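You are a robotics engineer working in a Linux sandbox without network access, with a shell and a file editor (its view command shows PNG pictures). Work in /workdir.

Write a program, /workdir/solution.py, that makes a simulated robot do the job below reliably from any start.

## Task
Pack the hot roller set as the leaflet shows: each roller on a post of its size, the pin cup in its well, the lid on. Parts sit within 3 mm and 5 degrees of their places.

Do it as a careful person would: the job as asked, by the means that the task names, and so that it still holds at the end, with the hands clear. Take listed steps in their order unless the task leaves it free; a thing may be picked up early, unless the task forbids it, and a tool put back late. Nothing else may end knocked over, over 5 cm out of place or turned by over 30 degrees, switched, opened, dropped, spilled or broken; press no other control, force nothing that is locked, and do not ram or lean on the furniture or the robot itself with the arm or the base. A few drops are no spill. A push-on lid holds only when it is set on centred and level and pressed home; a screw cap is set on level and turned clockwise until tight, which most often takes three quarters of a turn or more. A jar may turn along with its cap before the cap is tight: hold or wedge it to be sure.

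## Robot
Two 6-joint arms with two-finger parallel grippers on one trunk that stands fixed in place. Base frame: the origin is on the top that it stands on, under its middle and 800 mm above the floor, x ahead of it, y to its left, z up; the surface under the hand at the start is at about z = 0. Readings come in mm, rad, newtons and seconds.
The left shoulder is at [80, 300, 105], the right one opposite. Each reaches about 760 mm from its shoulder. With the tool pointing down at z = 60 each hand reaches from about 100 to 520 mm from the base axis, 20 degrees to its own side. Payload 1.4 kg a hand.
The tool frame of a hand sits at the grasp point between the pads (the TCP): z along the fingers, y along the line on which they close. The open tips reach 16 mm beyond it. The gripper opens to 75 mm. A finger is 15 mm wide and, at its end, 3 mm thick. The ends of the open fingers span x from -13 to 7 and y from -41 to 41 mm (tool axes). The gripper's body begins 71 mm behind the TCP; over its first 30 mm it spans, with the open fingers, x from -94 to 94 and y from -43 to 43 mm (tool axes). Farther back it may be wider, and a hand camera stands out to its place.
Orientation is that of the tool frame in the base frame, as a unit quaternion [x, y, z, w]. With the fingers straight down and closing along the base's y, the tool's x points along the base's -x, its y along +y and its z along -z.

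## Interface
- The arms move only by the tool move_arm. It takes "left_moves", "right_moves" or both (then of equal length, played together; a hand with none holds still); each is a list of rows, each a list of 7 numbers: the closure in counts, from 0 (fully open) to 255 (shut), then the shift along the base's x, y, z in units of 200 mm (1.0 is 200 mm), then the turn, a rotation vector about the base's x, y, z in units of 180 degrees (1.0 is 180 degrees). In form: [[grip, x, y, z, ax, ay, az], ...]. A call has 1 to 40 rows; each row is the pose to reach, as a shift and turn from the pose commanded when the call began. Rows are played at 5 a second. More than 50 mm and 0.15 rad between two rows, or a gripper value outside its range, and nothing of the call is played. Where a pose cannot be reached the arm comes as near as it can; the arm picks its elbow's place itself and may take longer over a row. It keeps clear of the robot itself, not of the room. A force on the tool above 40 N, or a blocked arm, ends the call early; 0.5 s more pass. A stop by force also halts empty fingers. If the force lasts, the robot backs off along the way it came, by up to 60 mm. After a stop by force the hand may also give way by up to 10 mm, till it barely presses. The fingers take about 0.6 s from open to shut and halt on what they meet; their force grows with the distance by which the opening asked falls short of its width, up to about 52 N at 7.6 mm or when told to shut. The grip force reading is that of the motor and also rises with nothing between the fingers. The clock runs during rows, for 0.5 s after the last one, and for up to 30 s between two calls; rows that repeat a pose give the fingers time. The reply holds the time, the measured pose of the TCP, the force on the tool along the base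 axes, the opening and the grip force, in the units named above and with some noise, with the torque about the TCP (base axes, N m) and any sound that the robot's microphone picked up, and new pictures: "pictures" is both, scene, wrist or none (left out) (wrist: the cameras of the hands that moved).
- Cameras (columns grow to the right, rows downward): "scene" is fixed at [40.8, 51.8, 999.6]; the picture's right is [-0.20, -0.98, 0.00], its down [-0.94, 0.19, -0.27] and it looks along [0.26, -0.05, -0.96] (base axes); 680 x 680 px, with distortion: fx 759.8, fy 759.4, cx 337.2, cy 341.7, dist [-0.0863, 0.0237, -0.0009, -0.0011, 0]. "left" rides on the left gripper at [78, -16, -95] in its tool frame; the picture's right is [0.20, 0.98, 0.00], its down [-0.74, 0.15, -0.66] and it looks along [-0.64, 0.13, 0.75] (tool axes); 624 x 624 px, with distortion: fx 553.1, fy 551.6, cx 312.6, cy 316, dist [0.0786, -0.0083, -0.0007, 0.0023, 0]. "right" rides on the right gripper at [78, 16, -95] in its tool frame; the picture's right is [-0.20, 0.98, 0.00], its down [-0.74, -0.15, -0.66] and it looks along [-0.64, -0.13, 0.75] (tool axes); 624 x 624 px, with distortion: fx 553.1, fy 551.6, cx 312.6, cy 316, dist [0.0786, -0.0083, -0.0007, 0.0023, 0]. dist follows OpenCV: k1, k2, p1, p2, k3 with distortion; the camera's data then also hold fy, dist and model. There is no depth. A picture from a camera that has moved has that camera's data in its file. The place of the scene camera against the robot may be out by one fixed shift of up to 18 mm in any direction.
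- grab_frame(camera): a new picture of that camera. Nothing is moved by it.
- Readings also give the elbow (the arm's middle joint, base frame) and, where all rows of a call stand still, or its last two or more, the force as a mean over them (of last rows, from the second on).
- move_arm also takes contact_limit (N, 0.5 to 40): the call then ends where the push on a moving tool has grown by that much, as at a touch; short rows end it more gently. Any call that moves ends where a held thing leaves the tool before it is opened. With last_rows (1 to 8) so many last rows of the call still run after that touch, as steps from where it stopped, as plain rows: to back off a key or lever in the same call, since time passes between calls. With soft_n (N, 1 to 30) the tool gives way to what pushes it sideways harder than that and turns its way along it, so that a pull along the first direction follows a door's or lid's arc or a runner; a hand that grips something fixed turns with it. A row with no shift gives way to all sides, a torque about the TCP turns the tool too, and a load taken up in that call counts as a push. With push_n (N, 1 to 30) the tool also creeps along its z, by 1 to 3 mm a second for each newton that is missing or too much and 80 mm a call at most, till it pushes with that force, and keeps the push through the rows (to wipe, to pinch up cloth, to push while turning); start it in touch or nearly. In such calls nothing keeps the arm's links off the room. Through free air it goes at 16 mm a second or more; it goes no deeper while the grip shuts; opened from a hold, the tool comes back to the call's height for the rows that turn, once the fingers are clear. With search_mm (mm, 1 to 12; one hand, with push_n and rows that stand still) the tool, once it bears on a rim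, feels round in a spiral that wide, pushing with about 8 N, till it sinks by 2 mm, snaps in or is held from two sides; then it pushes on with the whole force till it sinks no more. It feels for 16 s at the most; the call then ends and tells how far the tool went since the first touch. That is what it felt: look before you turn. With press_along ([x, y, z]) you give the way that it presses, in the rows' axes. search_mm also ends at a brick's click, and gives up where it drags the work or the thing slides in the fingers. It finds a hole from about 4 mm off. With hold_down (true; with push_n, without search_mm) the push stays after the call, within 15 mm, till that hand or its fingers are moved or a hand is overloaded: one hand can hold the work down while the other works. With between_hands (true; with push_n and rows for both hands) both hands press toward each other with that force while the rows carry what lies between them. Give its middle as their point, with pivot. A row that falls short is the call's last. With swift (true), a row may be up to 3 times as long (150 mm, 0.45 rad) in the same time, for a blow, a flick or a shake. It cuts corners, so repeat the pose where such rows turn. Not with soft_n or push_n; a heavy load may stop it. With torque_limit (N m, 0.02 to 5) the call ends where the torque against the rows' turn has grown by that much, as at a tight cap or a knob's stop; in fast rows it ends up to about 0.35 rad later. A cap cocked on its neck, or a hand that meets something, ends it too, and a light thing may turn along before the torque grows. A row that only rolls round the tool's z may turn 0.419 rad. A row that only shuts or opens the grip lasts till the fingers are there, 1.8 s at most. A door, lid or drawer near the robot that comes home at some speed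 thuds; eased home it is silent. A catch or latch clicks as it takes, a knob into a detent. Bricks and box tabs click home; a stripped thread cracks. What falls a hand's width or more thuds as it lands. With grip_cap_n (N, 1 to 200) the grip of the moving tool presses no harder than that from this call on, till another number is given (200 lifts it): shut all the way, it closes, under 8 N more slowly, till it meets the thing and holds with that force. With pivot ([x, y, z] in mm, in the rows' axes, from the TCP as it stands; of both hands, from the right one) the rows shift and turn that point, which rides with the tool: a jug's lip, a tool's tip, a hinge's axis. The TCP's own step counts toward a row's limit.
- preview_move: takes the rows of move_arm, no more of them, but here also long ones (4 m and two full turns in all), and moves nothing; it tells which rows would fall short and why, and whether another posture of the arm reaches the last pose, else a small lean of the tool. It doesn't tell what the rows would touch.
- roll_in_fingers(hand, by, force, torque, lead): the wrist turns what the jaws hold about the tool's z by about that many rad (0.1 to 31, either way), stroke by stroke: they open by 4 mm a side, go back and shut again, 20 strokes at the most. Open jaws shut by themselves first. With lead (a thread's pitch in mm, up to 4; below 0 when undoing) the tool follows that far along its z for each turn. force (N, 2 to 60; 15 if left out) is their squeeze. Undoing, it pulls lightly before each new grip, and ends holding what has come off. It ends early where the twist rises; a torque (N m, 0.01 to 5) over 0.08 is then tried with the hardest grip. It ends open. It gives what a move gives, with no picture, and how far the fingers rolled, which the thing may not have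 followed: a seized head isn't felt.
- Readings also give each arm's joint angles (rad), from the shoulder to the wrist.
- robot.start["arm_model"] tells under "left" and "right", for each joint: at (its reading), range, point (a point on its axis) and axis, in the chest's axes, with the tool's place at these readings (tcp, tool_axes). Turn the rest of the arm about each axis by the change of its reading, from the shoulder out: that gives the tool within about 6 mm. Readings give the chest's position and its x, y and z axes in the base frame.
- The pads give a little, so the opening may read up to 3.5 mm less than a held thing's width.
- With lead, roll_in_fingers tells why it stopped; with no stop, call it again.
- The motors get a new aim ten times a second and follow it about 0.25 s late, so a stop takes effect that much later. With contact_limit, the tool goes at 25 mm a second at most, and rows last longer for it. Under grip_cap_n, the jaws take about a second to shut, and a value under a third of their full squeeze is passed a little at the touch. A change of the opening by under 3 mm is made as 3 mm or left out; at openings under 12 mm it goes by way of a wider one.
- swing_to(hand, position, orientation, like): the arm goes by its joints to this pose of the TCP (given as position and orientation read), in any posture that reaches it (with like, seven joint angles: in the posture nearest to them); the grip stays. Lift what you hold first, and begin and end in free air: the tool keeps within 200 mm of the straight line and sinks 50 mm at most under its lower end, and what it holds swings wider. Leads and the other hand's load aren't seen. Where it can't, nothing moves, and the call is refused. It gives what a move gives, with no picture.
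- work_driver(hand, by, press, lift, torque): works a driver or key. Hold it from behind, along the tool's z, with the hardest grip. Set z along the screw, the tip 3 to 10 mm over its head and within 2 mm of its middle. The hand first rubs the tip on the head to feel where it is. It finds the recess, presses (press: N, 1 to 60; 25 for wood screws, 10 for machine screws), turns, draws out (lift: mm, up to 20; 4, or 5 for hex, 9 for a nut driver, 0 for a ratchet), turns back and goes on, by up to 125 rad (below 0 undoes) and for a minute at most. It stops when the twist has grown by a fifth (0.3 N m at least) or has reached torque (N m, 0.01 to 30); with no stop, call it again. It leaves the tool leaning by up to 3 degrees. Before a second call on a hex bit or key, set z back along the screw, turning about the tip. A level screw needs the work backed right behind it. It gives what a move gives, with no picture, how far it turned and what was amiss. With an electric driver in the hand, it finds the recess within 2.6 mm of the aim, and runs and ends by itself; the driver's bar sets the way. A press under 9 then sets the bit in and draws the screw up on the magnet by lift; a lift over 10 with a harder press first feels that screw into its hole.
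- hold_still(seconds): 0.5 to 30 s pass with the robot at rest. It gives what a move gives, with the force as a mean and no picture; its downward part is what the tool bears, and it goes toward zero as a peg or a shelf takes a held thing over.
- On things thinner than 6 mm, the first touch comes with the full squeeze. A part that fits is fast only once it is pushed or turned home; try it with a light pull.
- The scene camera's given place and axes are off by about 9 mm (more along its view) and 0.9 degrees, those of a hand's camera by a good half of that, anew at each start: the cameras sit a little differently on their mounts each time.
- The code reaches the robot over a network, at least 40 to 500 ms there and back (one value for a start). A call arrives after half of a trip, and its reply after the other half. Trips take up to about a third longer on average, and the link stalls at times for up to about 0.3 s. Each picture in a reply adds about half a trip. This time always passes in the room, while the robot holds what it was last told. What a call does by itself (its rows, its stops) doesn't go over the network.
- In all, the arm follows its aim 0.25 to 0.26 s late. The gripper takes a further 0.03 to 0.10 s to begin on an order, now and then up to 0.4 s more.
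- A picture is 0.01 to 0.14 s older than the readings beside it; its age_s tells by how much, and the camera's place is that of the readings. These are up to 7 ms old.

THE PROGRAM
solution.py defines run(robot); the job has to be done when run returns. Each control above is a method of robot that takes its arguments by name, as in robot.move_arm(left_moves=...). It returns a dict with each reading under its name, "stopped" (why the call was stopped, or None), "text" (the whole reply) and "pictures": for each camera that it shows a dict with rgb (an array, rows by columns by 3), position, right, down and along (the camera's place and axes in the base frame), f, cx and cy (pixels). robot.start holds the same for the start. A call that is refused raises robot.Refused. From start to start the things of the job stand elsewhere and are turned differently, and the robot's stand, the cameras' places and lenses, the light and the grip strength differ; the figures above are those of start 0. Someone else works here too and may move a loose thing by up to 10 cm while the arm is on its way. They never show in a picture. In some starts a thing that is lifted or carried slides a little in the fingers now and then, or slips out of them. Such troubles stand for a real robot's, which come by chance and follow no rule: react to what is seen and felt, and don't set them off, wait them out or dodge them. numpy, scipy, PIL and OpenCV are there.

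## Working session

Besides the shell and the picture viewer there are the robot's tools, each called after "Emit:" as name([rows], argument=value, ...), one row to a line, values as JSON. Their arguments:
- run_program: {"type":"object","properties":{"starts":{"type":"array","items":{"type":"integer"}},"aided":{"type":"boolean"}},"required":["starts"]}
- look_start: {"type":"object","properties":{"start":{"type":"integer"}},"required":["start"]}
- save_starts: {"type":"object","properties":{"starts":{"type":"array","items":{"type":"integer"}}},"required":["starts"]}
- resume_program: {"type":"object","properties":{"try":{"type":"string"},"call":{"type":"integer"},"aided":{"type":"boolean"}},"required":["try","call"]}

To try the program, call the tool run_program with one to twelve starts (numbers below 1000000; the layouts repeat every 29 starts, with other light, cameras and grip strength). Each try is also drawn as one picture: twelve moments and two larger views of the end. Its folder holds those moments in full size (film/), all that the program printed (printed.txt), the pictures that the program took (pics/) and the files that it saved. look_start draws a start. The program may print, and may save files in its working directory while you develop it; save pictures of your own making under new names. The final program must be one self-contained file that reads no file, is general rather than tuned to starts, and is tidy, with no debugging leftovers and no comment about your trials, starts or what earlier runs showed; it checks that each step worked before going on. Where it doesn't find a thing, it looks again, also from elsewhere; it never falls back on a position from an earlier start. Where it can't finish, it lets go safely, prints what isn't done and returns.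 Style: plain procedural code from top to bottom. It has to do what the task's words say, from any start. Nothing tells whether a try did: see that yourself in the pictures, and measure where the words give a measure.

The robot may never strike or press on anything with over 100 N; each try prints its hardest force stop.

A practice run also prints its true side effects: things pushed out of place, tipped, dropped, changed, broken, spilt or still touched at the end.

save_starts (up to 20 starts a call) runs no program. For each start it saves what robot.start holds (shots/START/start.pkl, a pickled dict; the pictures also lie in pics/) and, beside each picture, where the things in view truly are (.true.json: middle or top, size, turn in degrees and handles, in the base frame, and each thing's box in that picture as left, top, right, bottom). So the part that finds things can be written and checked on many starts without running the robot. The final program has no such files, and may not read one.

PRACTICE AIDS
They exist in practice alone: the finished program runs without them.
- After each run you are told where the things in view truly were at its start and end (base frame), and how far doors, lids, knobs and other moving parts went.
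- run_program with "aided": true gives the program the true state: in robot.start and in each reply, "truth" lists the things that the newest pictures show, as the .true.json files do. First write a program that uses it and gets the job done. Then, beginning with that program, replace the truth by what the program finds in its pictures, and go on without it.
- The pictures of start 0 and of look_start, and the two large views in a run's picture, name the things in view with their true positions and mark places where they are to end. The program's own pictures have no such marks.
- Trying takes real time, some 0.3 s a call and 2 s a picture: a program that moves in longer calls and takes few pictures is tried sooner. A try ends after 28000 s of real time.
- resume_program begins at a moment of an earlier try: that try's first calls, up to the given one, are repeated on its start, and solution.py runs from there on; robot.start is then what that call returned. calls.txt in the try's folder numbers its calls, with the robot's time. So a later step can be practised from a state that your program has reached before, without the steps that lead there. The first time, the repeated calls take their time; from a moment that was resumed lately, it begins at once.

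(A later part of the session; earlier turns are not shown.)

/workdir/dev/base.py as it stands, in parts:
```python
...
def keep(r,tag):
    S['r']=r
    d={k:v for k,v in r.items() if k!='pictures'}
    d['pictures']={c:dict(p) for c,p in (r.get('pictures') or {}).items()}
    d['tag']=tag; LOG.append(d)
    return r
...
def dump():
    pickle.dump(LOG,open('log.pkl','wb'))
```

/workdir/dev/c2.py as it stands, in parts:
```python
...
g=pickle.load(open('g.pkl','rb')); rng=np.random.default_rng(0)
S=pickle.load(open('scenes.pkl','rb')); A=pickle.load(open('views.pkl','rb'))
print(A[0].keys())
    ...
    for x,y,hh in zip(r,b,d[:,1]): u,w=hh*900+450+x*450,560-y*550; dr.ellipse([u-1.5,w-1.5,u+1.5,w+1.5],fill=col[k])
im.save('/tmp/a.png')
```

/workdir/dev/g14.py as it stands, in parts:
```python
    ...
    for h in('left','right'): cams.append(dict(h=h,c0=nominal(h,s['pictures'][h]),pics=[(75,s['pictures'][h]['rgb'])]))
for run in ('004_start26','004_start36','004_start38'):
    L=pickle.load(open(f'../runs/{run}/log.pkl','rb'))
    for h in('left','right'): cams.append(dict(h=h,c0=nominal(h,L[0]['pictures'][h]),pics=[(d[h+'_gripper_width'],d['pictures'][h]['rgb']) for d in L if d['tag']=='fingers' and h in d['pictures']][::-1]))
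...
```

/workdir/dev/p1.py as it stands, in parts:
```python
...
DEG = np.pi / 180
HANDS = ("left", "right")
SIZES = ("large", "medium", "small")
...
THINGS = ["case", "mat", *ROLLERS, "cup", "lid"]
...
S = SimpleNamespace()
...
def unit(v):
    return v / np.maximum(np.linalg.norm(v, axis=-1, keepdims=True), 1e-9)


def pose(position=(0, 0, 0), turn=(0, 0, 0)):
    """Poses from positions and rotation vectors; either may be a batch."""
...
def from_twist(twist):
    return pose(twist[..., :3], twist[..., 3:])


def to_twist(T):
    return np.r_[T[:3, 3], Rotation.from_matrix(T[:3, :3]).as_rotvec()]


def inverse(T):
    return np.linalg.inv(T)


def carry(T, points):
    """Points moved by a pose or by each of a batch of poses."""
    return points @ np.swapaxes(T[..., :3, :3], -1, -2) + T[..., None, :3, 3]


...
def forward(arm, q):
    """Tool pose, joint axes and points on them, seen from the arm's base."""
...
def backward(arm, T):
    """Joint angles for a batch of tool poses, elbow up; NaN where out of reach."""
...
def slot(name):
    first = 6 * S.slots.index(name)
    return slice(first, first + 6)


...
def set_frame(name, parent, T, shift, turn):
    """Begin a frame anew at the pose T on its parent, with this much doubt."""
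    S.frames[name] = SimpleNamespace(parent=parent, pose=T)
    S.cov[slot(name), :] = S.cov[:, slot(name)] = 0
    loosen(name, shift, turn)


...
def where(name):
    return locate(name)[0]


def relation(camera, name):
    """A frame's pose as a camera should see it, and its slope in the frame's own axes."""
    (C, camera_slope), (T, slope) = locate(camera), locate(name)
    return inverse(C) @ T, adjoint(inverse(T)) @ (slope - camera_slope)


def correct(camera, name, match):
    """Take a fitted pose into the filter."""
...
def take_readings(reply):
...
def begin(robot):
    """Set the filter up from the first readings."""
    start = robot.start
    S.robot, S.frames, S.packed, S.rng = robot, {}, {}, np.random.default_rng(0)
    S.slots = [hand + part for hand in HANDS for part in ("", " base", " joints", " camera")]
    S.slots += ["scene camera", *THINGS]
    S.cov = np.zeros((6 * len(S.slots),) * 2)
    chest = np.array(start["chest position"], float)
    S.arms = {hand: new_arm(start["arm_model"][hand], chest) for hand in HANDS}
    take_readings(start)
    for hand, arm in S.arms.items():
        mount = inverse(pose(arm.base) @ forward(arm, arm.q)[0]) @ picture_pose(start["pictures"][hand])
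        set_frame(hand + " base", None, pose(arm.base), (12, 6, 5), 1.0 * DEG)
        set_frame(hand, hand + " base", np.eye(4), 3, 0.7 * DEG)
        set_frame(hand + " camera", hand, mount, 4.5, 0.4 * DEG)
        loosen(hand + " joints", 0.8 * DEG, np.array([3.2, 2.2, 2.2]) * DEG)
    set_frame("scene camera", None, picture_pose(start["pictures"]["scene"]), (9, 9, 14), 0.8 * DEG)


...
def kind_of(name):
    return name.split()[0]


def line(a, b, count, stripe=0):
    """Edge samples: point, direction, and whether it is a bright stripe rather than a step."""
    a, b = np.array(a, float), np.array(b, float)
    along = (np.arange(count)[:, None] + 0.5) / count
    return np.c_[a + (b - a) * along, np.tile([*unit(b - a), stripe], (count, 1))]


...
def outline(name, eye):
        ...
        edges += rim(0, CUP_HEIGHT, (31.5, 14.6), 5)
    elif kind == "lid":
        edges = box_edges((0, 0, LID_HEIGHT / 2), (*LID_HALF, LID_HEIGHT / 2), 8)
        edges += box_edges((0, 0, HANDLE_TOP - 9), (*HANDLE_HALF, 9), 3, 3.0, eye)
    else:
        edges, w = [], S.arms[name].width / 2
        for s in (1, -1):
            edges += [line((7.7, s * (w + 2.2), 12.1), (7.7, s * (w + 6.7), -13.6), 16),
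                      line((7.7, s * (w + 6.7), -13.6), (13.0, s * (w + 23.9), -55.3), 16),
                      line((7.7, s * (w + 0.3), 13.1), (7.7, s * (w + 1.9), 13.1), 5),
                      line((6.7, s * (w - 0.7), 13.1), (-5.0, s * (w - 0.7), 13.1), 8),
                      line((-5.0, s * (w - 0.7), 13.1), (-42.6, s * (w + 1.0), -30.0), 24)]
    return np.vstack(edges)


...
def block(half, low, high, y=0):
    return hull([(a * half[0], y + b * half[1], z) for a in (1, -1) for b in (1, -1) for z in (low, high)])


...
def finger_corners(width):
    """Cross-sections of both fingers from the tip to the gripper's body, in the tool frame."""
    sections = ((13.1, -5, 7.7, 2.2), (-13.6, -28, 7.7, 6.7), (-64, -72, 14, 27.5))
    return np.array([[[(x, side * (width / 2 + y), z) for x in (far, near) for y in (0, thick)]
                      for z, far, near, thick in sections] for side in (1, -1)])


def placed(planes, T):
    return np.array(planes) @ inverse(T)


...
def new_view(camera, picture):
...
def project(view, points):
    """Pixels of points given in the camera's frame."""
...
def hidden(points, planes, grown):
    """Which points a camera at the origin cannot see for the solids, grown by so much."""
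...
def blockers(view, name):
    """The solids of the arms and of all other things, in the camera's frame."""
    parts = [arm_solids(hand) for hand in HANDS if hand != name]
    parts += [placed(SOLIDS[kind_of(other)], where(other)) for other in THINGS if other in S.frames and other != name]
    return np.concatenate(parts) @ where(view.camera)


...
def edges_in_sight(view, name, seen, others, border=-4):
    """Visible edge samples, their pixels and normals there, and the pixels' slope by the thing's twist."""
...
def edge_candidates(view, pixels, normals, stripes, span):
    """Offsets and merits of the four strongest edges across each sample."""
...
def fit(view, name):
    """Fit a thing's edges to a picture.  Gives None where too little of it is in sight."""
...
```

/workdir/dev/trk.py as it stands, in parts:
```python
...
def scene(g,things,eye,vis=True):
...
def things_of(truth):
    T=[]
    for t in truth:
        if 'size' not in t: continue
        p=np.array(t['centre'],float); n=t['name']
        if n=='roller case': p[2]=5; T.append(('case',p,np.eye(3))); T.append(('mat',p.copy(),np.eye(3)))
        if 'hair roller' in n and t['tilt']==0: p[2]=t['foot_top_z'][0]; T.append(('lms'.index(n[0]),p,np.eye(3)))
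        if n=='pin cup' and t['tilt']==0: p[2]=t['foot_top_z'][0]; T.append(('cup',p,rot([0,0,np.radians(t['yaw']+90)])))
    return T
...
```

```bash
cd /workdir/dev; sed -i 's/(13.0, s \* (w + 23.9), -55.3)/(8.2, s * (w + 23.9), -55.3)/; s/(-64, -72, 14, 27.5)/(-64, -72, 8.3, 27.5)/' p1.py; cat > tu.py <<'E'
from PIL import Image, ImageDraw
import pickle, time, json, glob
np.set_printoptions(precision=2,suppress=True,linewidth=190)
def truth_poses(truth):
    out={}; n={k:0 for k in SIZES}
    for t in truth:
        if 'size' not in t: continue
        p=np.array(t['centre'],float); nm=t['name']; yaw=np.radians(t['yaw'])
        if nm=='roller case': out['case']=pose((p[0],p[1],5),(0,0,yaw+np.pi/2))
        if 'mat' in nm: out['mat']=pose((p[0],p[1],5),(0,0,yaw+np.pi/2))
        if 'hair roller' in nm:
            k=kind_of(nm); n[k]+=1
            if t['tilt']<3: out[f'{k} roller {n[k]}']=pose((p[0],p[1],t['foot_top_z'][0]))
        if nm=='pin cup': out['cup']=pose((p[0],p[1],p[2]-20),(0,0,yaw+np.pi/2))
        if 'lid' in nm: out['lid']=pose((p[0],p[1],p[2]-53),(0,0,yaw))
    return out
def overlay(view,rgb,names=None,k=1.5,poses={}):
    im=cv2.resize(rgb,None,fx=k,fy=k,interpolation=cv2.INTER_CUBIC)
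    for name in names or [n for n in S.frames if n in THINGS or n+' camera'==view.camera]:
        seen=poses.get(name,relation(view.camera,name)[0]); e,uv,nrm,_=edges_in_sight(view,name,seen,blockers(view,name))
        for u,n in zip(uv,nrm):
            t=n[::-1]*(1,-1)*1.5; a=((u+.5)*k-.5+t)*16; b=((u+.5)*k-.5-t)*16
            cv2.line(im,tuple(a.astype(int)),tuple(b.astype(int)),(0,255,0),1,cv2.LINE_AA,4)
    return im
def sheet(ims,cols,path='/tmp/a.png',size=None,labels=None):
    size=size or ims[0].shape[0]; rows=-(-len(ims)//cols); out=Image.new('RGB',(cols*size,rows*size)); d=ImageDraw.Draw(out)
    for i,im in enumerate(ims):
        out.paste(Image.fromarray(im).resize((size,size),Image.LANCZOS),(i%cols*size,i//cols*size))
        if labels: d.text((i%cols*size+3,i//cols*size+3),str(labels[i]),fill='yellow')
    out.save(path)
def fmt(m): return 'None' if m is None else f"n{m.count} q{m.support:.2f} c{-1 if m.colour is None else m.colour:.2f}"
def tw(T): v=to_twist(T); return np.r_[v[:3],np.degrees(v[3:])]
E
cat > t1.py <<'E'
exec(open('p1.py').read()); exec(open('tu.py').read())
import sys
A=pickle.load(open('views.pkl','rb'))
for run in sys.argv[1:]:
    L=pickle.load(open(f'../runs/{run}/log.pkl','rb')); begin(SimpleNamespace(start=L[0]))
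    for h in HANDS:
        a=S.arms[h]; print('ik',np.abs(backward(a,forward(a,a.q)[0])-a.q).max(), a.base)
        v=new_view(h,L[0]['pictures'][h]); m=fit(v,h); correct(v.camera,h,m); print(h,fmt(m),S.frames[v.camera].pose[:3,3],np.sqrt(np.diag(S.cov)[slot(v.camera)]))
    for n,T in truth_poses(L[0]['truth']).items(): set_frame(n,None,T,(1,1,.3),np.array([.2,.2,.3])*DEG)
    for d in L[1:]:
        take_readings(d)
        for h,p in d['pictures'].items():
            if h=='scene' or d['tag']=='fingers': continue
            t=time.time(); v=new_view(h,p); before=where(v.camera); res=[]
            for n in THINGS:
                if n not in S.frames: continue
                m=fit(v,n)
                if m is None: continue
                ok=m.support>.5 and n!='lid'
                if ok: correct(v.camera,n,m)
                res.append(f"{n[0]}{n[-1]}{'' if ok else '!'}:{m.count}/{m.support:.2f}/{-1 if m.colour is None else m.colour:.1f}".replace('0.','.'))
            ref=[x for x in A if x['run']==run and x['h']==h and x['d']['time_s']==d['time_s']]
            e=tw(inverse(before)@where(v.camera))
            print(h[0],f"{time.time()-t:.1f}s jump {np.linalg.norm(e[:3]):.1f} {np.linalg.norm(e[3:]):.2f}",f"err {np.linalg.norm(where(v.camera)[:3,3]-ref[0]['c']['p']):.1f}" if ref else '',' '.join(res))
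E
python3 t1.py 004_start26
```

```text
ik 6.970131941277588e-06 [ 60.1 299.9   0. ]
left n122 q0.81 c-1.00 [ 74.53 -20.91 -99.  ] [0.45 0.26 0.13 0.   0.   0.  ]
ik 1.7342334408788906e-05 [  60.1 -300.1    0. ]
right n121 q0.80 c-1.00 [ 82.81  11.44 -91.7 ] [0.4  0.31 0.12 0.   0.   0.  ]
r 0.4s jump 0.0 0.00  mt!:156/.24/-1.0 ld!:134/.54/.3
r 0.5s jump 15.8 6.35 err 0.7 ce:466/.76/1.0 mt:150/.67/-1.0 l3:43/.75/.9 m2:104/.75/1.0 s2:91/.74/1.0 ld!:49/.67/-1.0
r 0.3s jump 4.8 0.65 err 8.0 ce:158/.76/.8 mt:99/.83/-1.0
r 0.5s jump 0.8 0.25 err 0.9 ce:515/.78/1.0 mt:169/.72/-1.0 l1:91/.74/.9 l2:112/.66/.8 l3:126/.64/.8 m2:111/.74/.9 m3:123/.63/.8 s2:104/.67/.9 s3:130/.60/.9 cp:68/.67/.9
r 0.4s jump 0.8 0.03 err 1.0 ce:445/.79/1.0 mt:122/.70/-1.0 l2:108/.66/.8 l3:128/.66/.8 m2:122/.71/.9 m3:120/.69/.8 s2:115/.69/.9 s3:132/.59/.9
r 0.4s jump 0.1 0.15 err 1.1 ce:485/.75/1.0 mt!:163/.49/-1.0 l3:106/.68/.9 m2:62/.75/1.0 m3:94/.68/.9 s2:97/.68/1.0 ld!:86/.48/.7
r 0.4s jump 0.5 0.27 err 1.1 ce:388/.76/1.0 mt:113/.72/-1.0 l1:66/.72/.9 l2:107/.72/.8 l3:125/.62/.8 m2:114/.73/.9 m3:111/.68/.9 s2:96/.75/.9 s3:129/.62/.9
r 0.3s jump 0.8 0.16 err 1.9 ce:82/.68/.9 mt!:160/.49/-1.0 ld!:127/.27/.6
r 0.3s jump 0.9 0.30 err 1.7 ce:127/.75/.8 mt!:175/.39/-1.0 ld!:152/.24/.3
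r 0.5s jump 0.7 0.40 err 1.2 ce:447/.75/1.0 mt:184/.74/-1.0 l1:118/.69/.9 l2:105/.68/.7 l3:114/.66/.9 m1:86/.75/1.0 m2:104/.69/1.0 m3:106/.65/.8 s1:79/.68/1.0 s2:54/.60/.9 s3:91/.64/.9 cp:68/.80/.8
r 0.3s jump 0.4 0.09 err 2.0 ce:189/.75/1.0 mt!:120/.39/-1.0 ld!:62/.50/.8
r 0.4s jump 0.9 0.24 err 1.1 ce:314/.77/1.0 mt:107/.74/-1.0 l1:61/.72/.9 l2:40/.72/.8 l3:126/.65/.8 m2:132/.72/.9 m3:123/.69/.8 s2:131/.66/.8 s3:122/.65/.9
r 0.4s jump 0.5 0.11 err 1.1 ce:325/.78/1.0 mt:82/.73/-1.0 l1:46/.69/.8 l2:105/.73/.8 l3:119/.72/.9 m2:108/.72/.9 m3:108/.72/.8 s2:127/.70/.8 s3:102/.71/1.0
r 0.4s jump 0.4 0.12 err 1.0 ce:256/.77/.9 mt:170/.81/-1.0 l1:103/.67/1.0 l2:120/.71/.7 l3:111/.74/.9 m2:113/.72/1.0 m3:100/.67/.9 s2:114/.68/.9 s3:90/.66/1.0
r 0.4s jump 0.6 0.06 err 1.1 ce:399/.76/.8 mt:147/.80/-1.0 l1:43/.55/.9 l2:104/.67/.8 l3:113/.66/.9 m2:107/.73/1.0 m3:106/.67/.9 s2:106/.71/.9 s3:103/.66/.9
r 0.4s jump 0.6 0.12 err 1.0 ce:375/.77/1.0 mt:73/.69/-1.0 l2:42/.74/.8 l3:127/.72/.8 m2:113/.74/.9 m3:112/.72/.9 s2:115/.69/.9 s3:117/.68/.9
r 0.5s jump 0.4 0.17 err 1.3 ce:549/.73/1.0 mt:193/.74/-1.0 l1:50/.72/.9 l2:104/.68/.8 l3:113/.68/.8 m1:27/.72/1.0 m2:104/.70/1.0 m3:103/.66/.8 s2:97/.66/1.0 s3:103/.64/.9
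r 0.4s jump 0.2 0.15 err 1.6 ce:494/.71/1.0 mt:163/.72/-1.0 l3:113/.69/.8 m2:62/.65/1.0 m3:106/.66/.9 s2:101/.65/.9 ld!:28/.55/-1.0
r 0.4s jump 0.5 0.15 err 0.9 ce:268/.73/.9 mt:118/.77/-1.0 l1:30/.64/.6 l2:35/.69/.7 l3:113/.70/.9 m2:130/.73/.9 m3:128/.70/.8 s2:130/.71/.9 s3:130/.65/.9
r 0.3s jump 0.5 0.14 err 1.0 ce:402/.73/1.0 mt:98/.62/-1.0 ld!:67/.59/.7
r 0.3s jump 0.3 0.19 err 1.2 ce:390/.76/1.0 mt!:120/.50/-1.0 ld!:67/.51/.8
r 0.4s jump 0.3 0.21 err 1.2 ce:492/.70/.8 mt!:128/.46/-1.0 l3:92/.69/.9 m2:87/.73/.9 m3:82/.62/.9 s2:45/.58/.7 s3:48/.59/.9 ld!:40/.38/1.0
r 0.4s jump 0.2 0.16 err 1.1 ce:419/.74/1.0 mt:154/.57/-1.0 l3:55/.68/.8 s2:100/.72/.9 ld!:78/.62/.8
r 0.4s jump 0.3 0.08 err 1.1 ce:450/.73/1.0 mt:164/.60/-1.0 l3:31/.68/.8 m2:30/.78/1.0 s2:82/.64/.9 ld!:79/.61/.8
r 0.3s jump 0.4 0.10 err 1.3 ce:254/.75/.9 mt:135/.65/-1.0 ld!:67/.60/.7
r 0.3s jump 0.5 0.19 err 1.6 ce:179/.72/.9 mt!:127/.40/-1.0 ld!:84/.37/.1
r 0.4s jump 0.5 0.12 err 1.1 ce:435/.78/1.0 mt:130/.72/-1.0 l1:86/.74/.9 l2:121/.66/.8 l3:120/.70/.8 m2:103/.69/.9 m3:109/.69/.9 s2:92/.73/.9 s3:128/.61/.8
r 0.2s jump 0.0 0.00  
l 0.4s jump 3.5 2.15  mt!:102/.41/-1.0 l2:69/.77/1.0 l3:132/.77/.9 m3:134/.80/.9 s2:135/.68/.9 s3:30/.80/1.0
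l 0.4s jump 2.1 0.40 err 0.7 ce:79/.71/1.0 mt:117/.81/-1.0 l1:127/.73/.9 l2:72/.77/.8 l3:88/.73/.8 m1:109/.77/1.0 m2:132/.76/.9 m3:78/.72/.8 s2:121/.70/.9 s3:131/.72/.9
l 0.3s jump 0.3 0.17 err 0.8 ce:32/.69/1.0 mt:129/.82/-1.0 l2:131/.75/.9 l3:133/.73/.9 m2:134/.75/.9 m3:80/.74/.8 s2:132/.71/.9 s3:133/.66/.9
l 0.3s jump 3.8 0.11 err 0.6 ce:312/.74/1.0 mt:50/.82/-1.0
l 0.3s jump 0.6 0.16 err 0.6 ce:426/.72/1.0 mt:80/.61/-1.0 ld!:33/.58/-1.0
l 0.2s jump 0.7 0.12 err 0.7 ce:308/.74/1.0 mt:68/.79/-1.0
l 0.3s jump 0.6 0.11 err 0.6 ce:428/.73/1.0 mt:124/.52/-1.0 ld!:75/.53/.8
l 0.3s jump 0.9 0.27 err 0.7 ce:39/.74/1.0 mt:91/.83/-1.0 l2:34/.79/.8 l3:126/.75/.9 m2:129/.77/1.0 m3:61/.81/.9 s2:131/.72/.9 s3:132/.69/.9
l 0.3s jump 0.8 0.19 err 0.7 ce:459/.71/1.0 mt!:215/.49/-1.0 ld!:81/.66/-1.0
l 0.4s jump 0.6 0.26 err 0.5 ce:344/.68/1.0 mt:172/.76/-1.0 l1:131/.75/.9 l3:91/.77/.8 m1:104/.77/1.0 m2:130/.76/.9 s2:80/.71/.8 s3:131/.73/.9
l 0.3s jump 0.3 0.12 err 0.6 ce:418/.71/1.0 mt:126/.58/-1.0 ld!:78/.58/.9
l 0.3s jump 0.6 0.22 err 0.6 mt:102/.83/-1.0 l2:133/.76/.9 l3:129/.75/.9 m2:133/.78/.9 m3:130/.77/.8 s1:105/.70/1.0 s2:103/.72/.9 s3:132/.69/.9
l 0.3s jump 0.7 0.20 err 0.6 ce:350/.75/1.0 mt:60/.75/-1.0
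l 0.4s jump 0.5 0.09 err 0.5 ce:200/.69/1.0 mt:132/.78/-1.0 l1:133/.76/.9 l3:68/.72/.7 m1:108/.76/1.0 m2:131/.78/.9 s2:130/.72/.9 s3:130/.75/.9
l 0.4s jump 0.4 0.16 err 0.5 ce:447/.70/1.0 mt:167/.69/-1.0 l1:131/.72/.9 m2:123/.77/.9 s2:37/.66/.8 cp:89/.73/1.0 ld!:86/.55/.6
l 0.3s jump 0.7 0.44 err 0.5 ce:393/.78/1.0 mt:98/.77/-1.0 l1:111/.75/1.0 m2:109/.75/1.0 s2:68/.74/1.0
l 0.3s jump 0.5 0.29 err 0.4 ce:298/.72/1.0 mt:78/.82/-1.0 l1:29/.80/1.0 m2:131/.79/.9 s2:108/.72/1.0
l 0.3s jump 0.3 0.07 err 0.5 ce:435/.73/1.0 mt:96/.73/-1.0 m2:110/.78/.9 s2:54/.72/1.0
l 0.4s jump 0.3 0.16 err 0.3 ce:50/.74/1.0 mt:132/.82/-1.0 l1:129/.75/.9 l2:81/.71/.8 l3:118/.74/.8 m1:133/.76/.9 m2:130/.77/.9 m3:40/.70/.7 s1:95/.72/.9 s2:113/.68/.9 s3:132/.68/.9
l 0.3s jump 0.2 0.15 err 0.6 ce:335/.75/1.0 mt:136/.77/-1.0 l1:132/.72/.9 m2:37/.73/.8 cp:25/.71/1.0
l 0.3s jump 0.4 0.08 err 0.4 ce:121/.74/1.0 mt:101/.79/-1.0 l3:114/.78/.8 m2:134/.77/1.0 s2:135/.70/.9 s3:79/.69/1.0
l 0.3s jump 0.5 0.06 err 0.3 mt:116/.85/-1.0 l1:94/.74/1.0 l2:129/.74/.9 l3:36/.73/.7 m1:133/.79/1.0 m2:100/.79/.9 m3:128/.75/.9 s1:134/.73/.9 s3:121/.73/.9
l 0.3s jump 0.5 0.09 err 0.3 ce:232/.73/.9 mt:65/.81/-1.0 m2:38/.75/1.0 s2:52/.73/.7
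l 0.3s jump 0.3 0.14 err 0.8 ce:443/.71/1.0 mt:148/.53/-1.0 ld!:92/.52/.6
l 0.3s jump 0.2 0.09 err 0.5 ce:260/.75/1.0 mt:61/.84/-1.0 m2:122/.79/.9
l 0.3s jump 0.5 0.11 err 0.4 ce:405/.72/1.0 mt:69/.66/-1.0 ld!:45/.57/-1.0
l 0.3s jump 0.3 0.06 err 0.3 ce:438/.71/1.0 mt:55/.79/-1.0
l 0.2s jump 0.0 0.00  
```

```bash
cd /workdir/dev; cat > t2.py <<'E'
exec(open('p1.py').read()); exec(open('tu.py').read())
out=[]
for run in ('003_start0','004_start26','004_start36','004_start38'):
    L=pickle.load(open(f'../runs/{run}/log.pkl','rb')); begin(SimpleNamespace(start=L[0]))
    tr=json.load(open(glob.glob(f"../shots/{run.split('start')[1]}/pics/*scene.true.json")[0]))['things']
    for h in HANDS:
        v=new_view(h,L[0]['pictures'][h]); m=fit(v,h); correct(v.camera,h,m)
    for n,T in truth_poses(tr).items(): set_frame(n,None,T,(.3,.3,.1),np.array([.1,.1,.1])*DEG)
    for rnd in (0,1):
      for i,d in enumerate(L[1:]):
        take_readings(d)
        for h,p in d['pictures'].items():
            if d['tag']=='fingers' or (h=='left' and rnd==0 and i>45): continue
            v=new_view(h,p); good=0
            for n in THINGS[:-1]:
                m=fit(v,n) if n in S.frames else None
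                if m and m.support>.6: correct(v.camera,n,m); good+=m.count
            if rnd:
                seen=relation(v.camera,'lid')[0]; o=blockers(v,'lid'); e=edges_in_sight(v,'lid',seen,o)[0]
                if len(e)>60: out.append(dict(run=run,h=h,i=i,v=v,rgb=p['rgb'],seen=seen,o=o,good=good,n=len(e),nh=(e[:,2]>88.5).sum(),im=overlay(v,p['rgb'],['lid'])))
pickle.dump(out,open('/tmp/lid.pkl','wb'))
print([(k,o['run'][-2:],o['h'][0],o['good'],o['n'],int(o['nh'])) for k,o in enumerate(out)])
E
python3 t2.py
```

```text
[(0, 't0', 'r', 45, 154, 50), (1, 't0', 'r', 165, 171, 50), (2, 't0', 'r', 0, 131, 47), (3, '26', 'r', 0, 159, 50), (4, '26', 'r', 844, 90, 0), (5, '26', 'r', 82, 138, 50), (6, '26', 'r', 127, 156, 50), (7, '26', 'r', 189, 66, 0), (8, '26', 'r', 500, 71, 0), (9, '26', 'r', 390, 67, 0), (10, '26', 'r', 574, 83, 0), (11, '26', 'r', 593, 82, 0), (12, '26', 'r', 388, 67, 0), (13, '26', 'r', 179, 84, 23), (14, '26', 's', 2535, 302, 50), (15, '26', 'l', 428, 74, 0), (16, '26', 'l', 459, 83, 0), (17, '26', 'l', 418, 78, 0), (18, '26', 'l', 993, 88, 0), (19, '26', 'l', 443, 91, 0), (20, '26', 's', 2569, 302, 50), (21, '36', 'r', 223, 111, 17), (22, '36', 'r', 403, 77, 5), (23, '36', 'r', 423, 110, 20), (24, '36', 'r', 502, 63, 0), (25, '36', 's', 2495, 224, 50), (26, '36', 'r', 92, 79, 6), (27, '36', 'l', 996, 251, 32), (28, '36', 'l', 1040, 68, 0), (29, '36', 'l', 1177, 151, 32), (30, '36', 'l', 502, 189, 32), (31, '36', 'l', 580, 177, 28), (32, '36', 'l', 1099, 88, 0), (33, '36', 'l', 1311, 204, 32), (34, '36', 's', 2496, 224, 50), (35, '38', 'r', 0, 148, 42), (36, '38', 'r', 308, 64, 0), (37, '38', 'r', 411, 144, 34), (38, '38', 's', 2573, 302, 50), (39, '38', 'l', 929, 153, 32), (40, '38', 'l', 508, 218, 32), (41, '38', 'l', 520, 284, 32), (42, '38',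 'l', 857, 71, 0), (43, '38', 'l', 553, 161, 13), (44, '38', 'l', 1190, 167, 32), (45, '38', 'l', 443, 111, 7), (46, '38', 'l', 842, 70, 0), (47, '38', 's', 2581, 302, 50)]
```

```bash
cd /workdir/dev; python3 - <<'E'
exec(open('p1.py').read()); exec(open('tu.py').read())
O=pickle.load(open('/tmp/lid.pkl','rb')); k=[1,6,37,41,27,14]
sheet([O[i]['im'] for i in k],3,size=660,labels=k)
E
```

```text
(no output)
```

View /tmp/a.png

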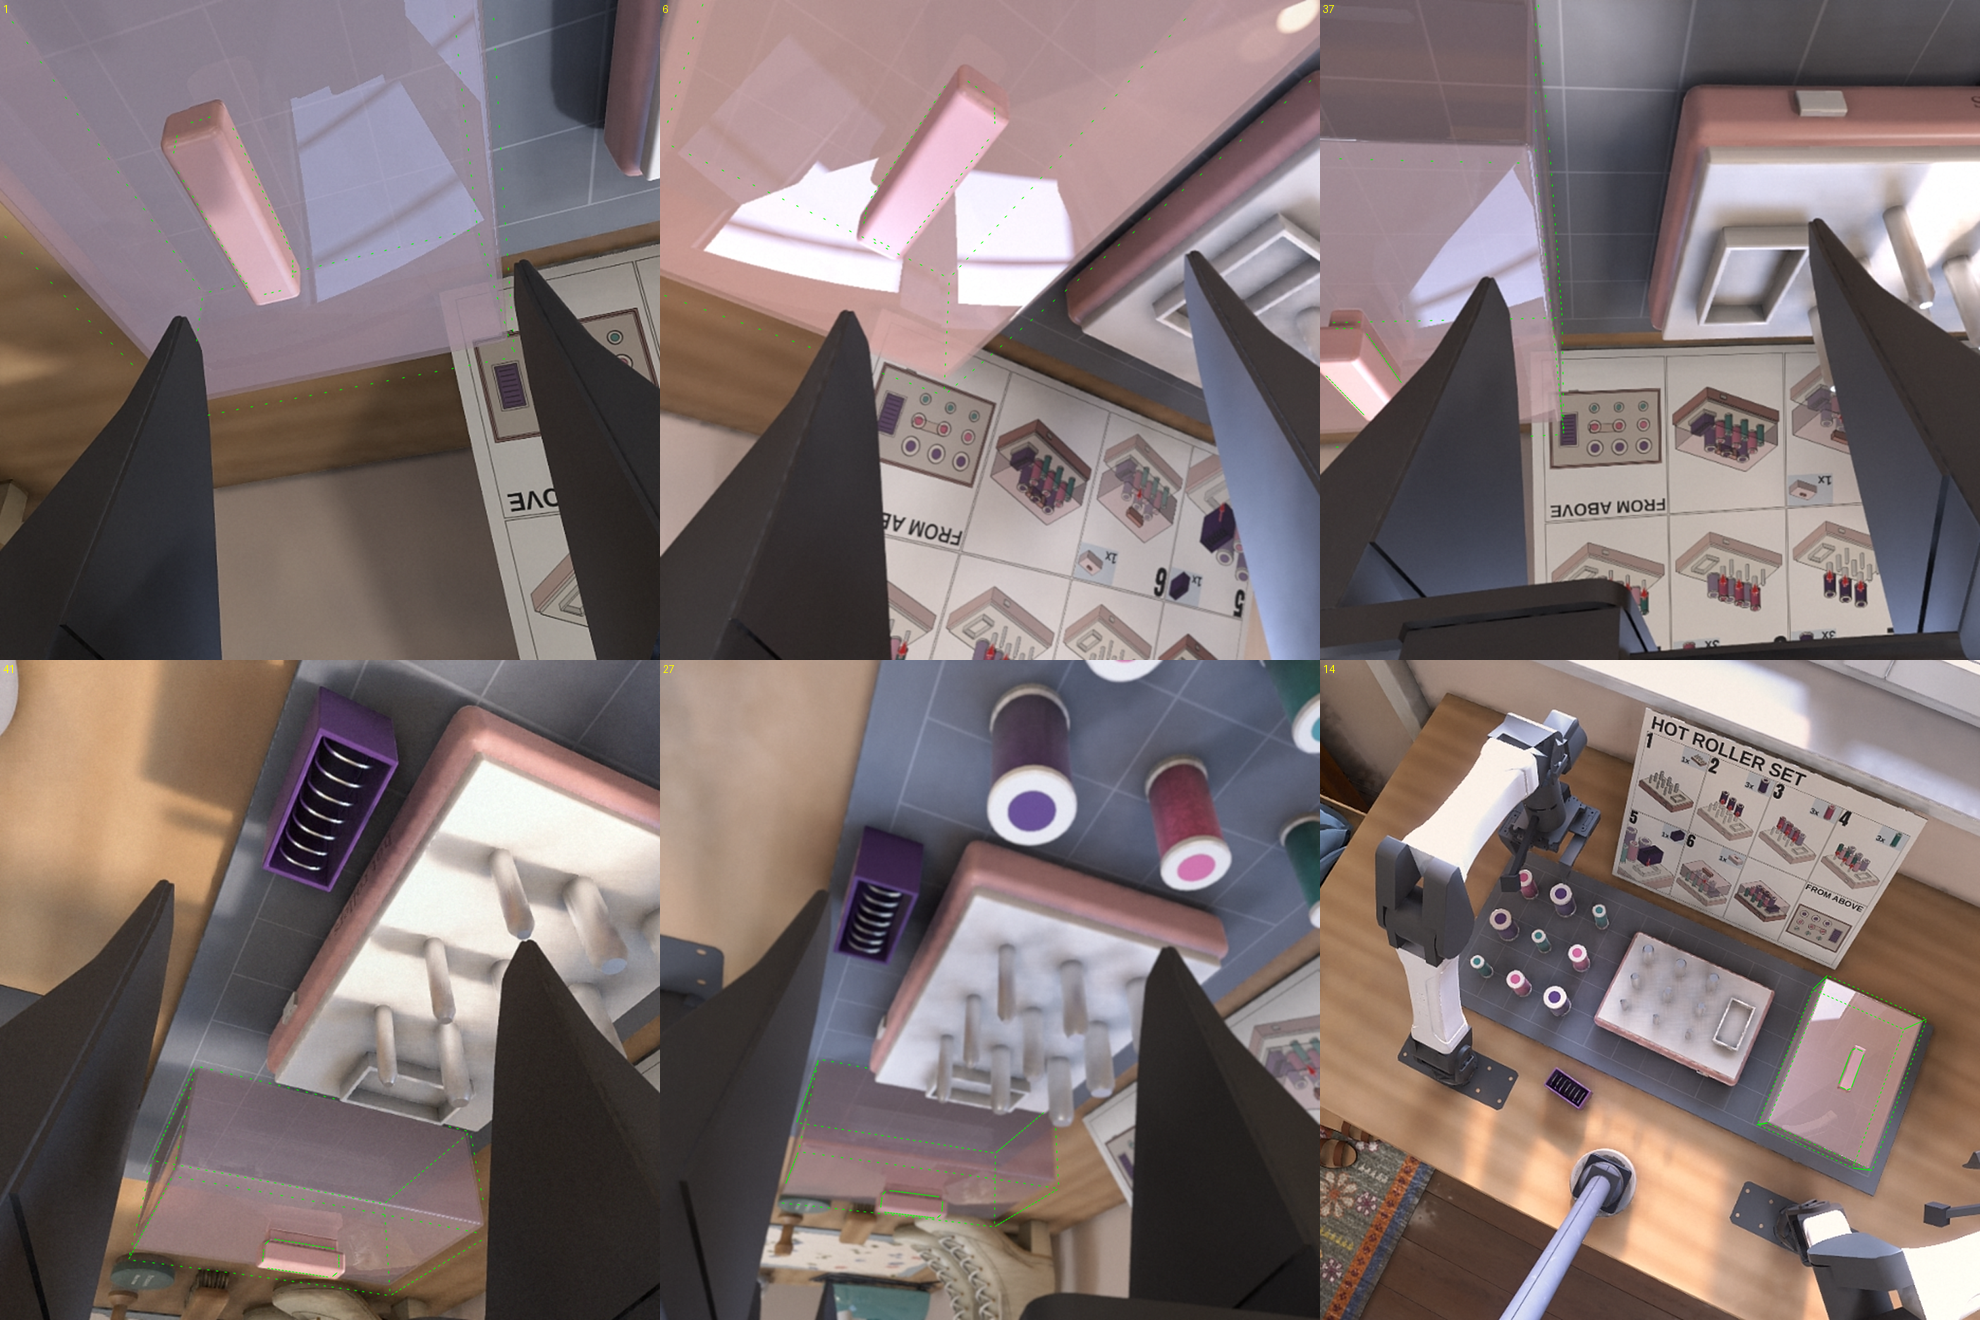

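```bash
cd /workdir/dev; cat > t3.py <<'E'
exec(open('p1.py').read()); exec(open('tu.py').read())
O=pickle.load(open('/tmp/lid.pkl','rb'))
g=dict(Lx=122.5,Ly=82.5,H=85,hx=30,hy=9,top=106,r=3.0,b=0)
def model(g,eye,keep=None):
    def be(c,h,ns,r=0,faces=(1,-1,0)):
        X,Y,Z=np.eye(3); pairs=[(s,u*Z) for u in faces if u for s in(X,-X,Y,-Y)]+[(a,b) for a in(X,-X) for b in(Y,-Y) if 0 in faces]; E=[]
        for f,s in pairs:
            m=c+(f+s)*(np.array(h)-r); al=np.cross(f,s)*(np.array(h)-r-1); bad=False
            if r:
                a,b=(eye-m)@f-r,(eye-m)@s-r; bad=a*b>=0; m=m+r*unit(abs(b)*f+abs(a)*s)
            e=line(m-al,m+al,ns[int(np.argmax(np.abs(al)))]); e[:,6]=bad; E.append(e)
        return E
    H,t=g['H'],g['top']
    E=be((0,0,(H+g['b'])/2),(g['Lx'],g['Ly'],(H-g['b'])/2),(30,20,10))+be((0,0,(H+t)/2),(g['hx'],g['hy'],(t-H)/2),(20,6,6),g['r'])
    return np.vstack(E),[block((g['Lx'],g['Ly']),0,H),block((g['hx']-1,g['hy']-1),H+1,t-1)]
keys=list(g)
for o in O: o['T']=o['seen']
for span in (14,12,10,8,6,5,4,3,3,3,3):
    A=np.eye(len(keys))*.05; b=np.zeros(len(keys)); keep=[]
    for o in O:
        v,T=o['v'],o['T']; eye=inverse(T)[:3,3]; E,so=model(g,eye); P=carry(T,E[:,:3]); uv=project(v,P)
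        ok=(E[:,6]==0)&(P[:,2]>20)&((uv>4)&(uv<v.size-4)).all(1)&~hidden(P,o['o'],.3)&~hidden(P,placed(so,T),-.15)
        E,uv=E[ok],uv[ok]; n=unit((project(v,carry(T,E[:,:3]+.1*E[:,3:6]))-uv)[:,::-1]*(1,-1))
        off,me=edge_candidates(v,uv,n,E[:,6],span); w=me*np.exp(-.5*(off/(span/3))**2); w/=w.sum(1,keepdims=True)+.15; W=w.sum(1); r=(w*off).sum(1)/(W+1e-9)
        st=np.repeat([.05,.0005],3); Jc=((project(v,carry(T@from_twist(np.diag(st)),E[:,:3]))-uv)*n).sum(2).T/st
        Jg=np.stack([((project(v,carry(T,model(dict(g,**{k:g[k]+.02}),eye)[0][ok,:3]))-uv)*n).sum(1)/.02 for k in keys],1)
        sd=np.repeat([.3,.001],3)*(1 if o['good']>300 else 4); Pi=np.diag(1/sd**2); x=to_twist(inverse(T)@o['seen'])
        Hc=Jc.T@(Jc*W[:,None])+Pi; bc=Jc.T@(W*r)+Pi@x; Hg=Jc.T@(Jg*W[:,None]); K=np.linalg.solve(Hc,Hg)
        A+=Jg.T@(Jg*W[:,None])-Hg.T@K; b+=Jg.T@(W*r)-K.T@bc; keep.append((np.linalg.solve(Hc,bc),K)); o['q']=W.mean(); o['uv']=uv
    d=np.linalg.solve(A,b)
    for k,x in zip(keys,d): g[k]+=x
    for o,(u,K) in zip(O,keep): o['T']=o['T']@from_twist(u-K@d)
print({k:round(float(v),2) for k,v in g.items()},np.sort([o['q'] for o in O]))
ims=[]
for i in (1,6,37,41):
    im=O[i]['rgb'].copy()
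    for u in O[i]['uv']: cv2.circle(im,tuple(u.round().astype(int)),1,(0,255,0),-1)
    ims.append(im)
sheet(ims,2)
E
python3 t3.py
```

```text
{'Lx': 120.72, 'Ly': 80.94, 'H': 79.78, 'hx': 36.24, 'hy': 9.34, 'top': 111.26, 'r': 23.59, 'b': -0.56} [0.5  0.52 0.6  0.62 0.64 0.66 0.7  0.72 0.73 0.73 0.74 0.74 0.75 0.75 0.76 0.76 0.77 0.77 0.77 0.79 0.79 0.8  0.8  0.8  0.8  0.81 0.81 0.81 0.81 0.82 0.82 0.82 0.82 0.82 0.82 0.82 0.83
 0.83 0.83 0.83 0.84 0.86 0.86 0.86 0.86 0.86 0.86 0.86]
```

```bash
cd /workdir/dev; sed -i 's/g=dict(Lx=122.5,Ly=82.5,H=85,hx=30,hy=9,top=106,r=3.0,b=0)/g=dict(Lx=121.5,Ly=81.5,H=81,hx=31,hy=9,top=106,r=3.5,b=0)/; s/^keys=list(g)/keys=[k for k in g if k!="r"]/; s/for span in (14,12,10,8,6,5,4,3,3,3,3)/for span in (10,8,6,5,4,3,3,3,3)/' t3.py; python3 t3.py | head -1
```

```text
{'Lx': 120.48, 'Ly': 81.09, 'H': 79.99, 'hx': 32.89, 'hy': 8.0, 'top': 106.89, 'r': 3.5, 'b': -0.3} [0.44 0.64 0.64 0.64 0.64 0.65 0.66 0.67 0.68 0.69 0.69 0.7  0.71 0.73 0.74 0.76 0.76 0.77 0.77 0.77 0.78 0.79 0.8  0.8  0.8  0.8  0.8  0.81 0.81 0.81 0.81 0.82 0.82 0.82 0.82 0.82 0.83
```

View /tmp/a.png

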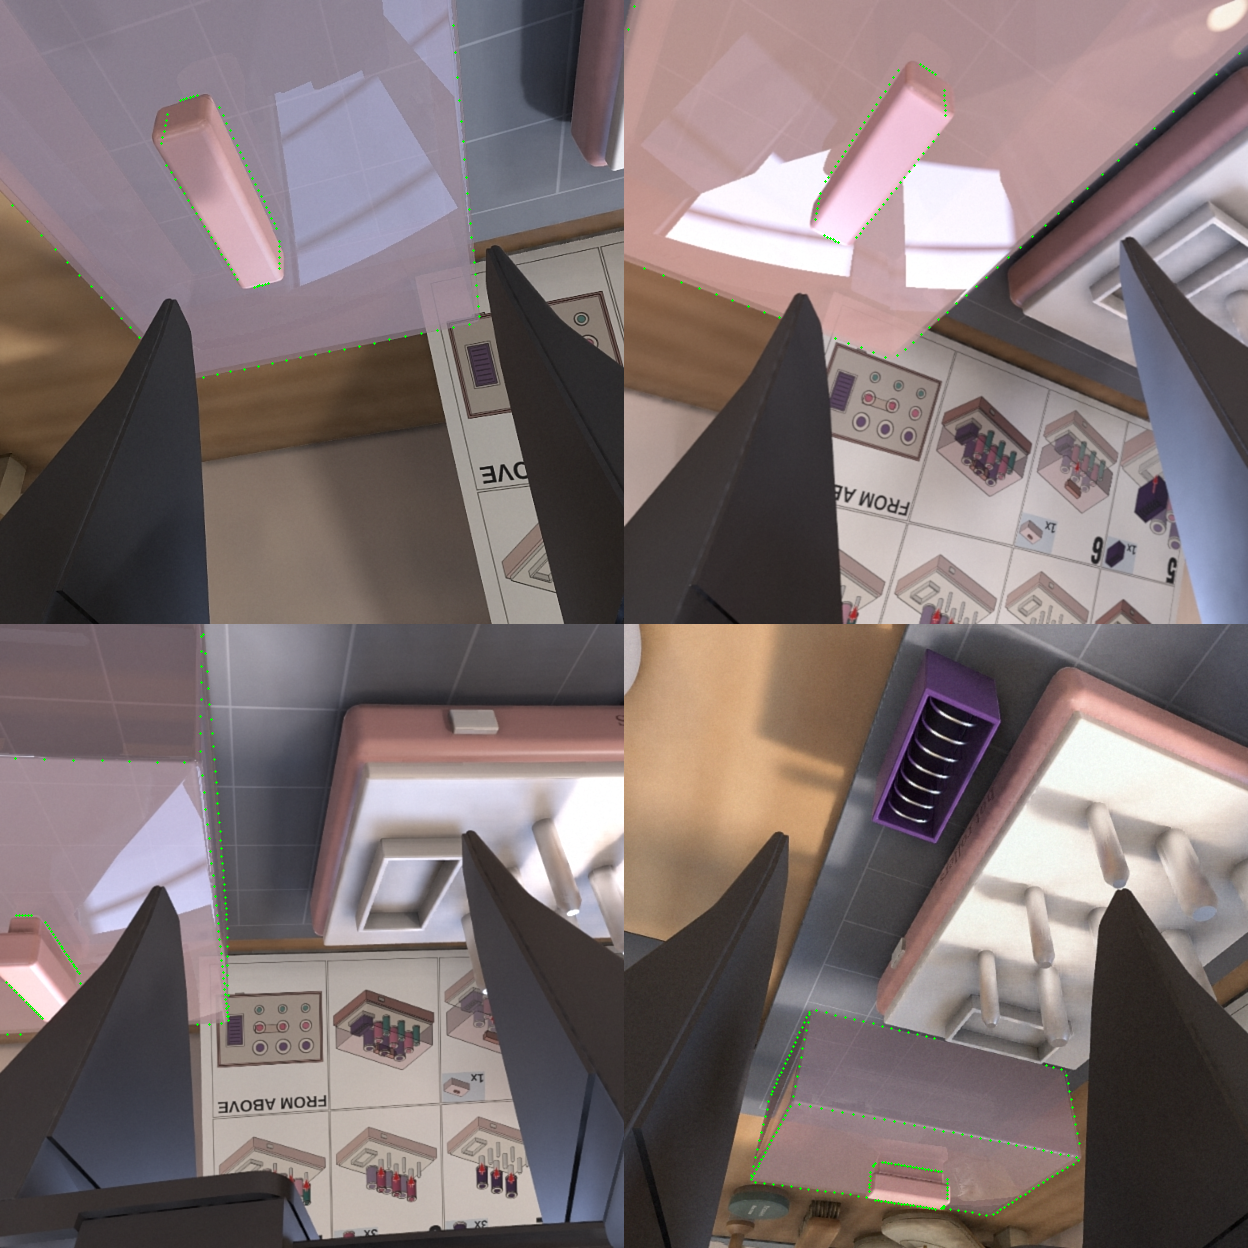

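```bash
cd /workdir/dev; python3 - <<'E'
exec(open('p1.py').read()); exec(open('tu.py').read())
O=pickle.load(open('/tmp/lid.pkl','rb')); ims=[];lab=[]
for i,P,r in [(0,(0,0,95),150),(3,(0,0,95),170),(35,(0,0,95),150),(37,(-30,0,95),90),(41,(0,0,95),60),(40,(0,0,95),60),(30,(0,0,95),60),(23,(-30,0,95),100),(1,(122,82,80),60),(37,(-122,82,70),60),(41,(-122,82,5),50),(41,(-122,82,80),50)]:
    o=O[i]; u=project(o['v'],carry(o['seen'],np.array([P],float)))[0]; u=np.clip(u,r,624-r).astype(int); ims.append(np.ascontiguousarray(o['rgb'][u[1]-r:u[1]+r,u[0]-r:u[0]+r][::-1,::-1])); lab.append(i)
sheet(ims,4,size=420,labels=lab)
E
```

```text
(no output)
```

View /tmp/a.png

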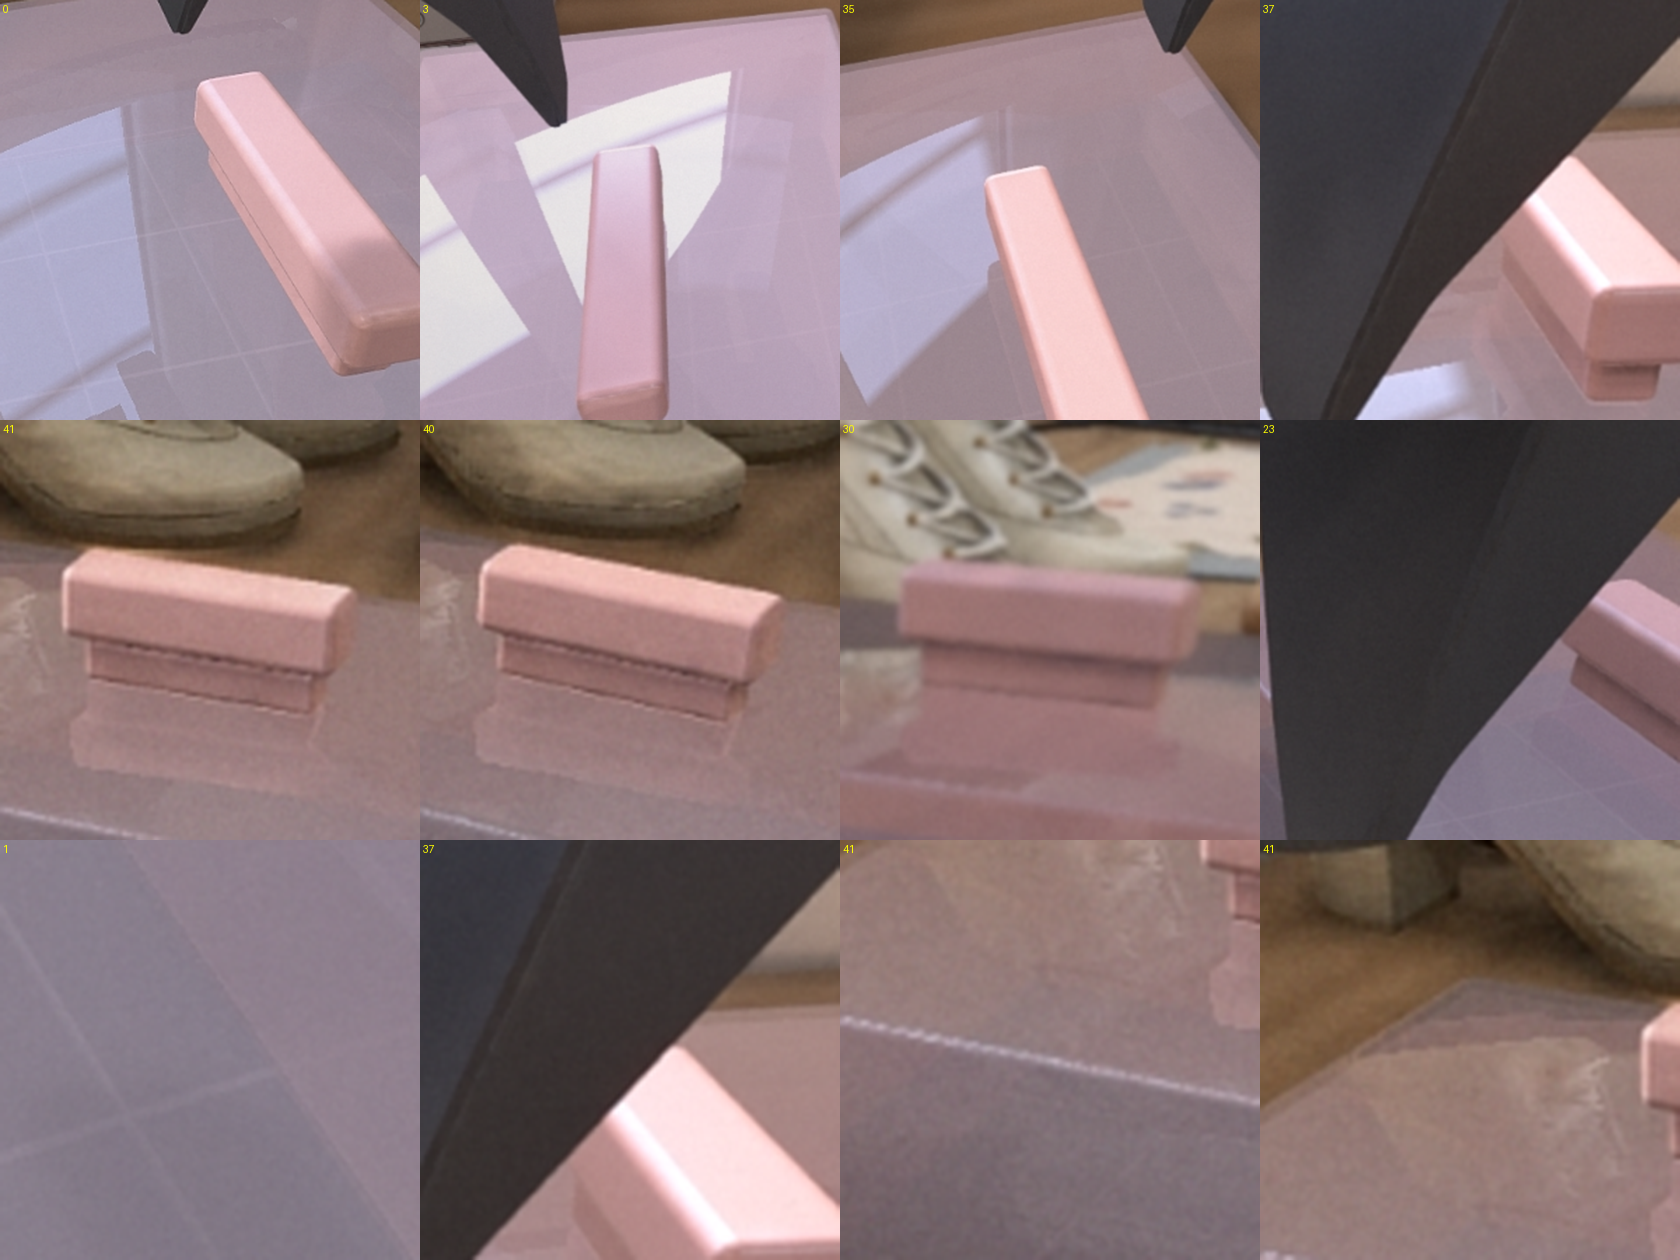

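```bash
cd /workdir/dev; python3 - <<'E'
s=open('t3.py').read()
s=s.replace("g=dict(Lx=121.5,Ly=81.5,H=81,hx=31,hy=9,top=106,r=3.5,b=0)","g=dict(Lx=122.5,Ly=82.5,H=80,hx=35,hy=8,top=106,r=2.5,b=0,lo=90,sx=30,sy=6,Ix=120,Iy=80,IH=77.5)")
s=s.replace("be((0,0,(H+t)/2),(g['hx'],g['hy'],(t-H)/2),(20,6,6),g['r'])","be((0,0,(g['lo']+t)/2),(g['hx'],g['hy'],(t-g['lo'])/2),(20,6,6),g['r'])+be((0,0,H+5),(g['sx'],g['sy'],5),(12,4,4),0,(-1,0))+be((0,0,g['IH']/2),(g['Ix'],g['Iy'],g['IH']/2),(30,20,10),1e-3)")
s=s.replace("[block((g['Lx'],g['Ly']),0,H),block((g['hx']-1,g['hy']-1),H+1,t-1)]","[block((g['Ix'],g['Iy']),0,g['IH']),block((g['hx']-.8,g['hy']-.8),g['lo']+.8,t-.8),block((g['sx'],g['sy']),H,92)]")
s=s.replace("(10,8,6,5,4,3,3,3,3)","(6,5,4,4,3,3,3,3,3,3)").replace('keys=[k for k in g if k!="r"]','keys=list(g)').replace("A=np.eye(len(keys))*.05","A=np.eye(len(keys))*5")
open('t3.py','w').write(s)
E
python3 t3.py | head -1
```

```text
{'Lx': 120.3, 'Ly': 81.54, 'H': 80.62, 'hx': 34.3, 'hy': 8.04, 'top': 105.76, 'r': -0.25, 'b': 0.96, 'lo': 92.17, 'sx': 29.23, 'sy': 4.94, 'Ix': 121.13, 'Iy': 80.02, 'IH': 78.36} [0.39 0.63 0.64 0.66 0.66 0.67 0.69 0.71 0.71 0.71 0.71 0.72 0.72 0.72 0.73 0.73 0.73 0.73 0.73 0.74 0.74 0.75 0.75 0.75 0.77 0.77 0.77 0.77 0.78 0.78 0.79 0.79 0.79 0.8  0.8  0.8  0.81
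```

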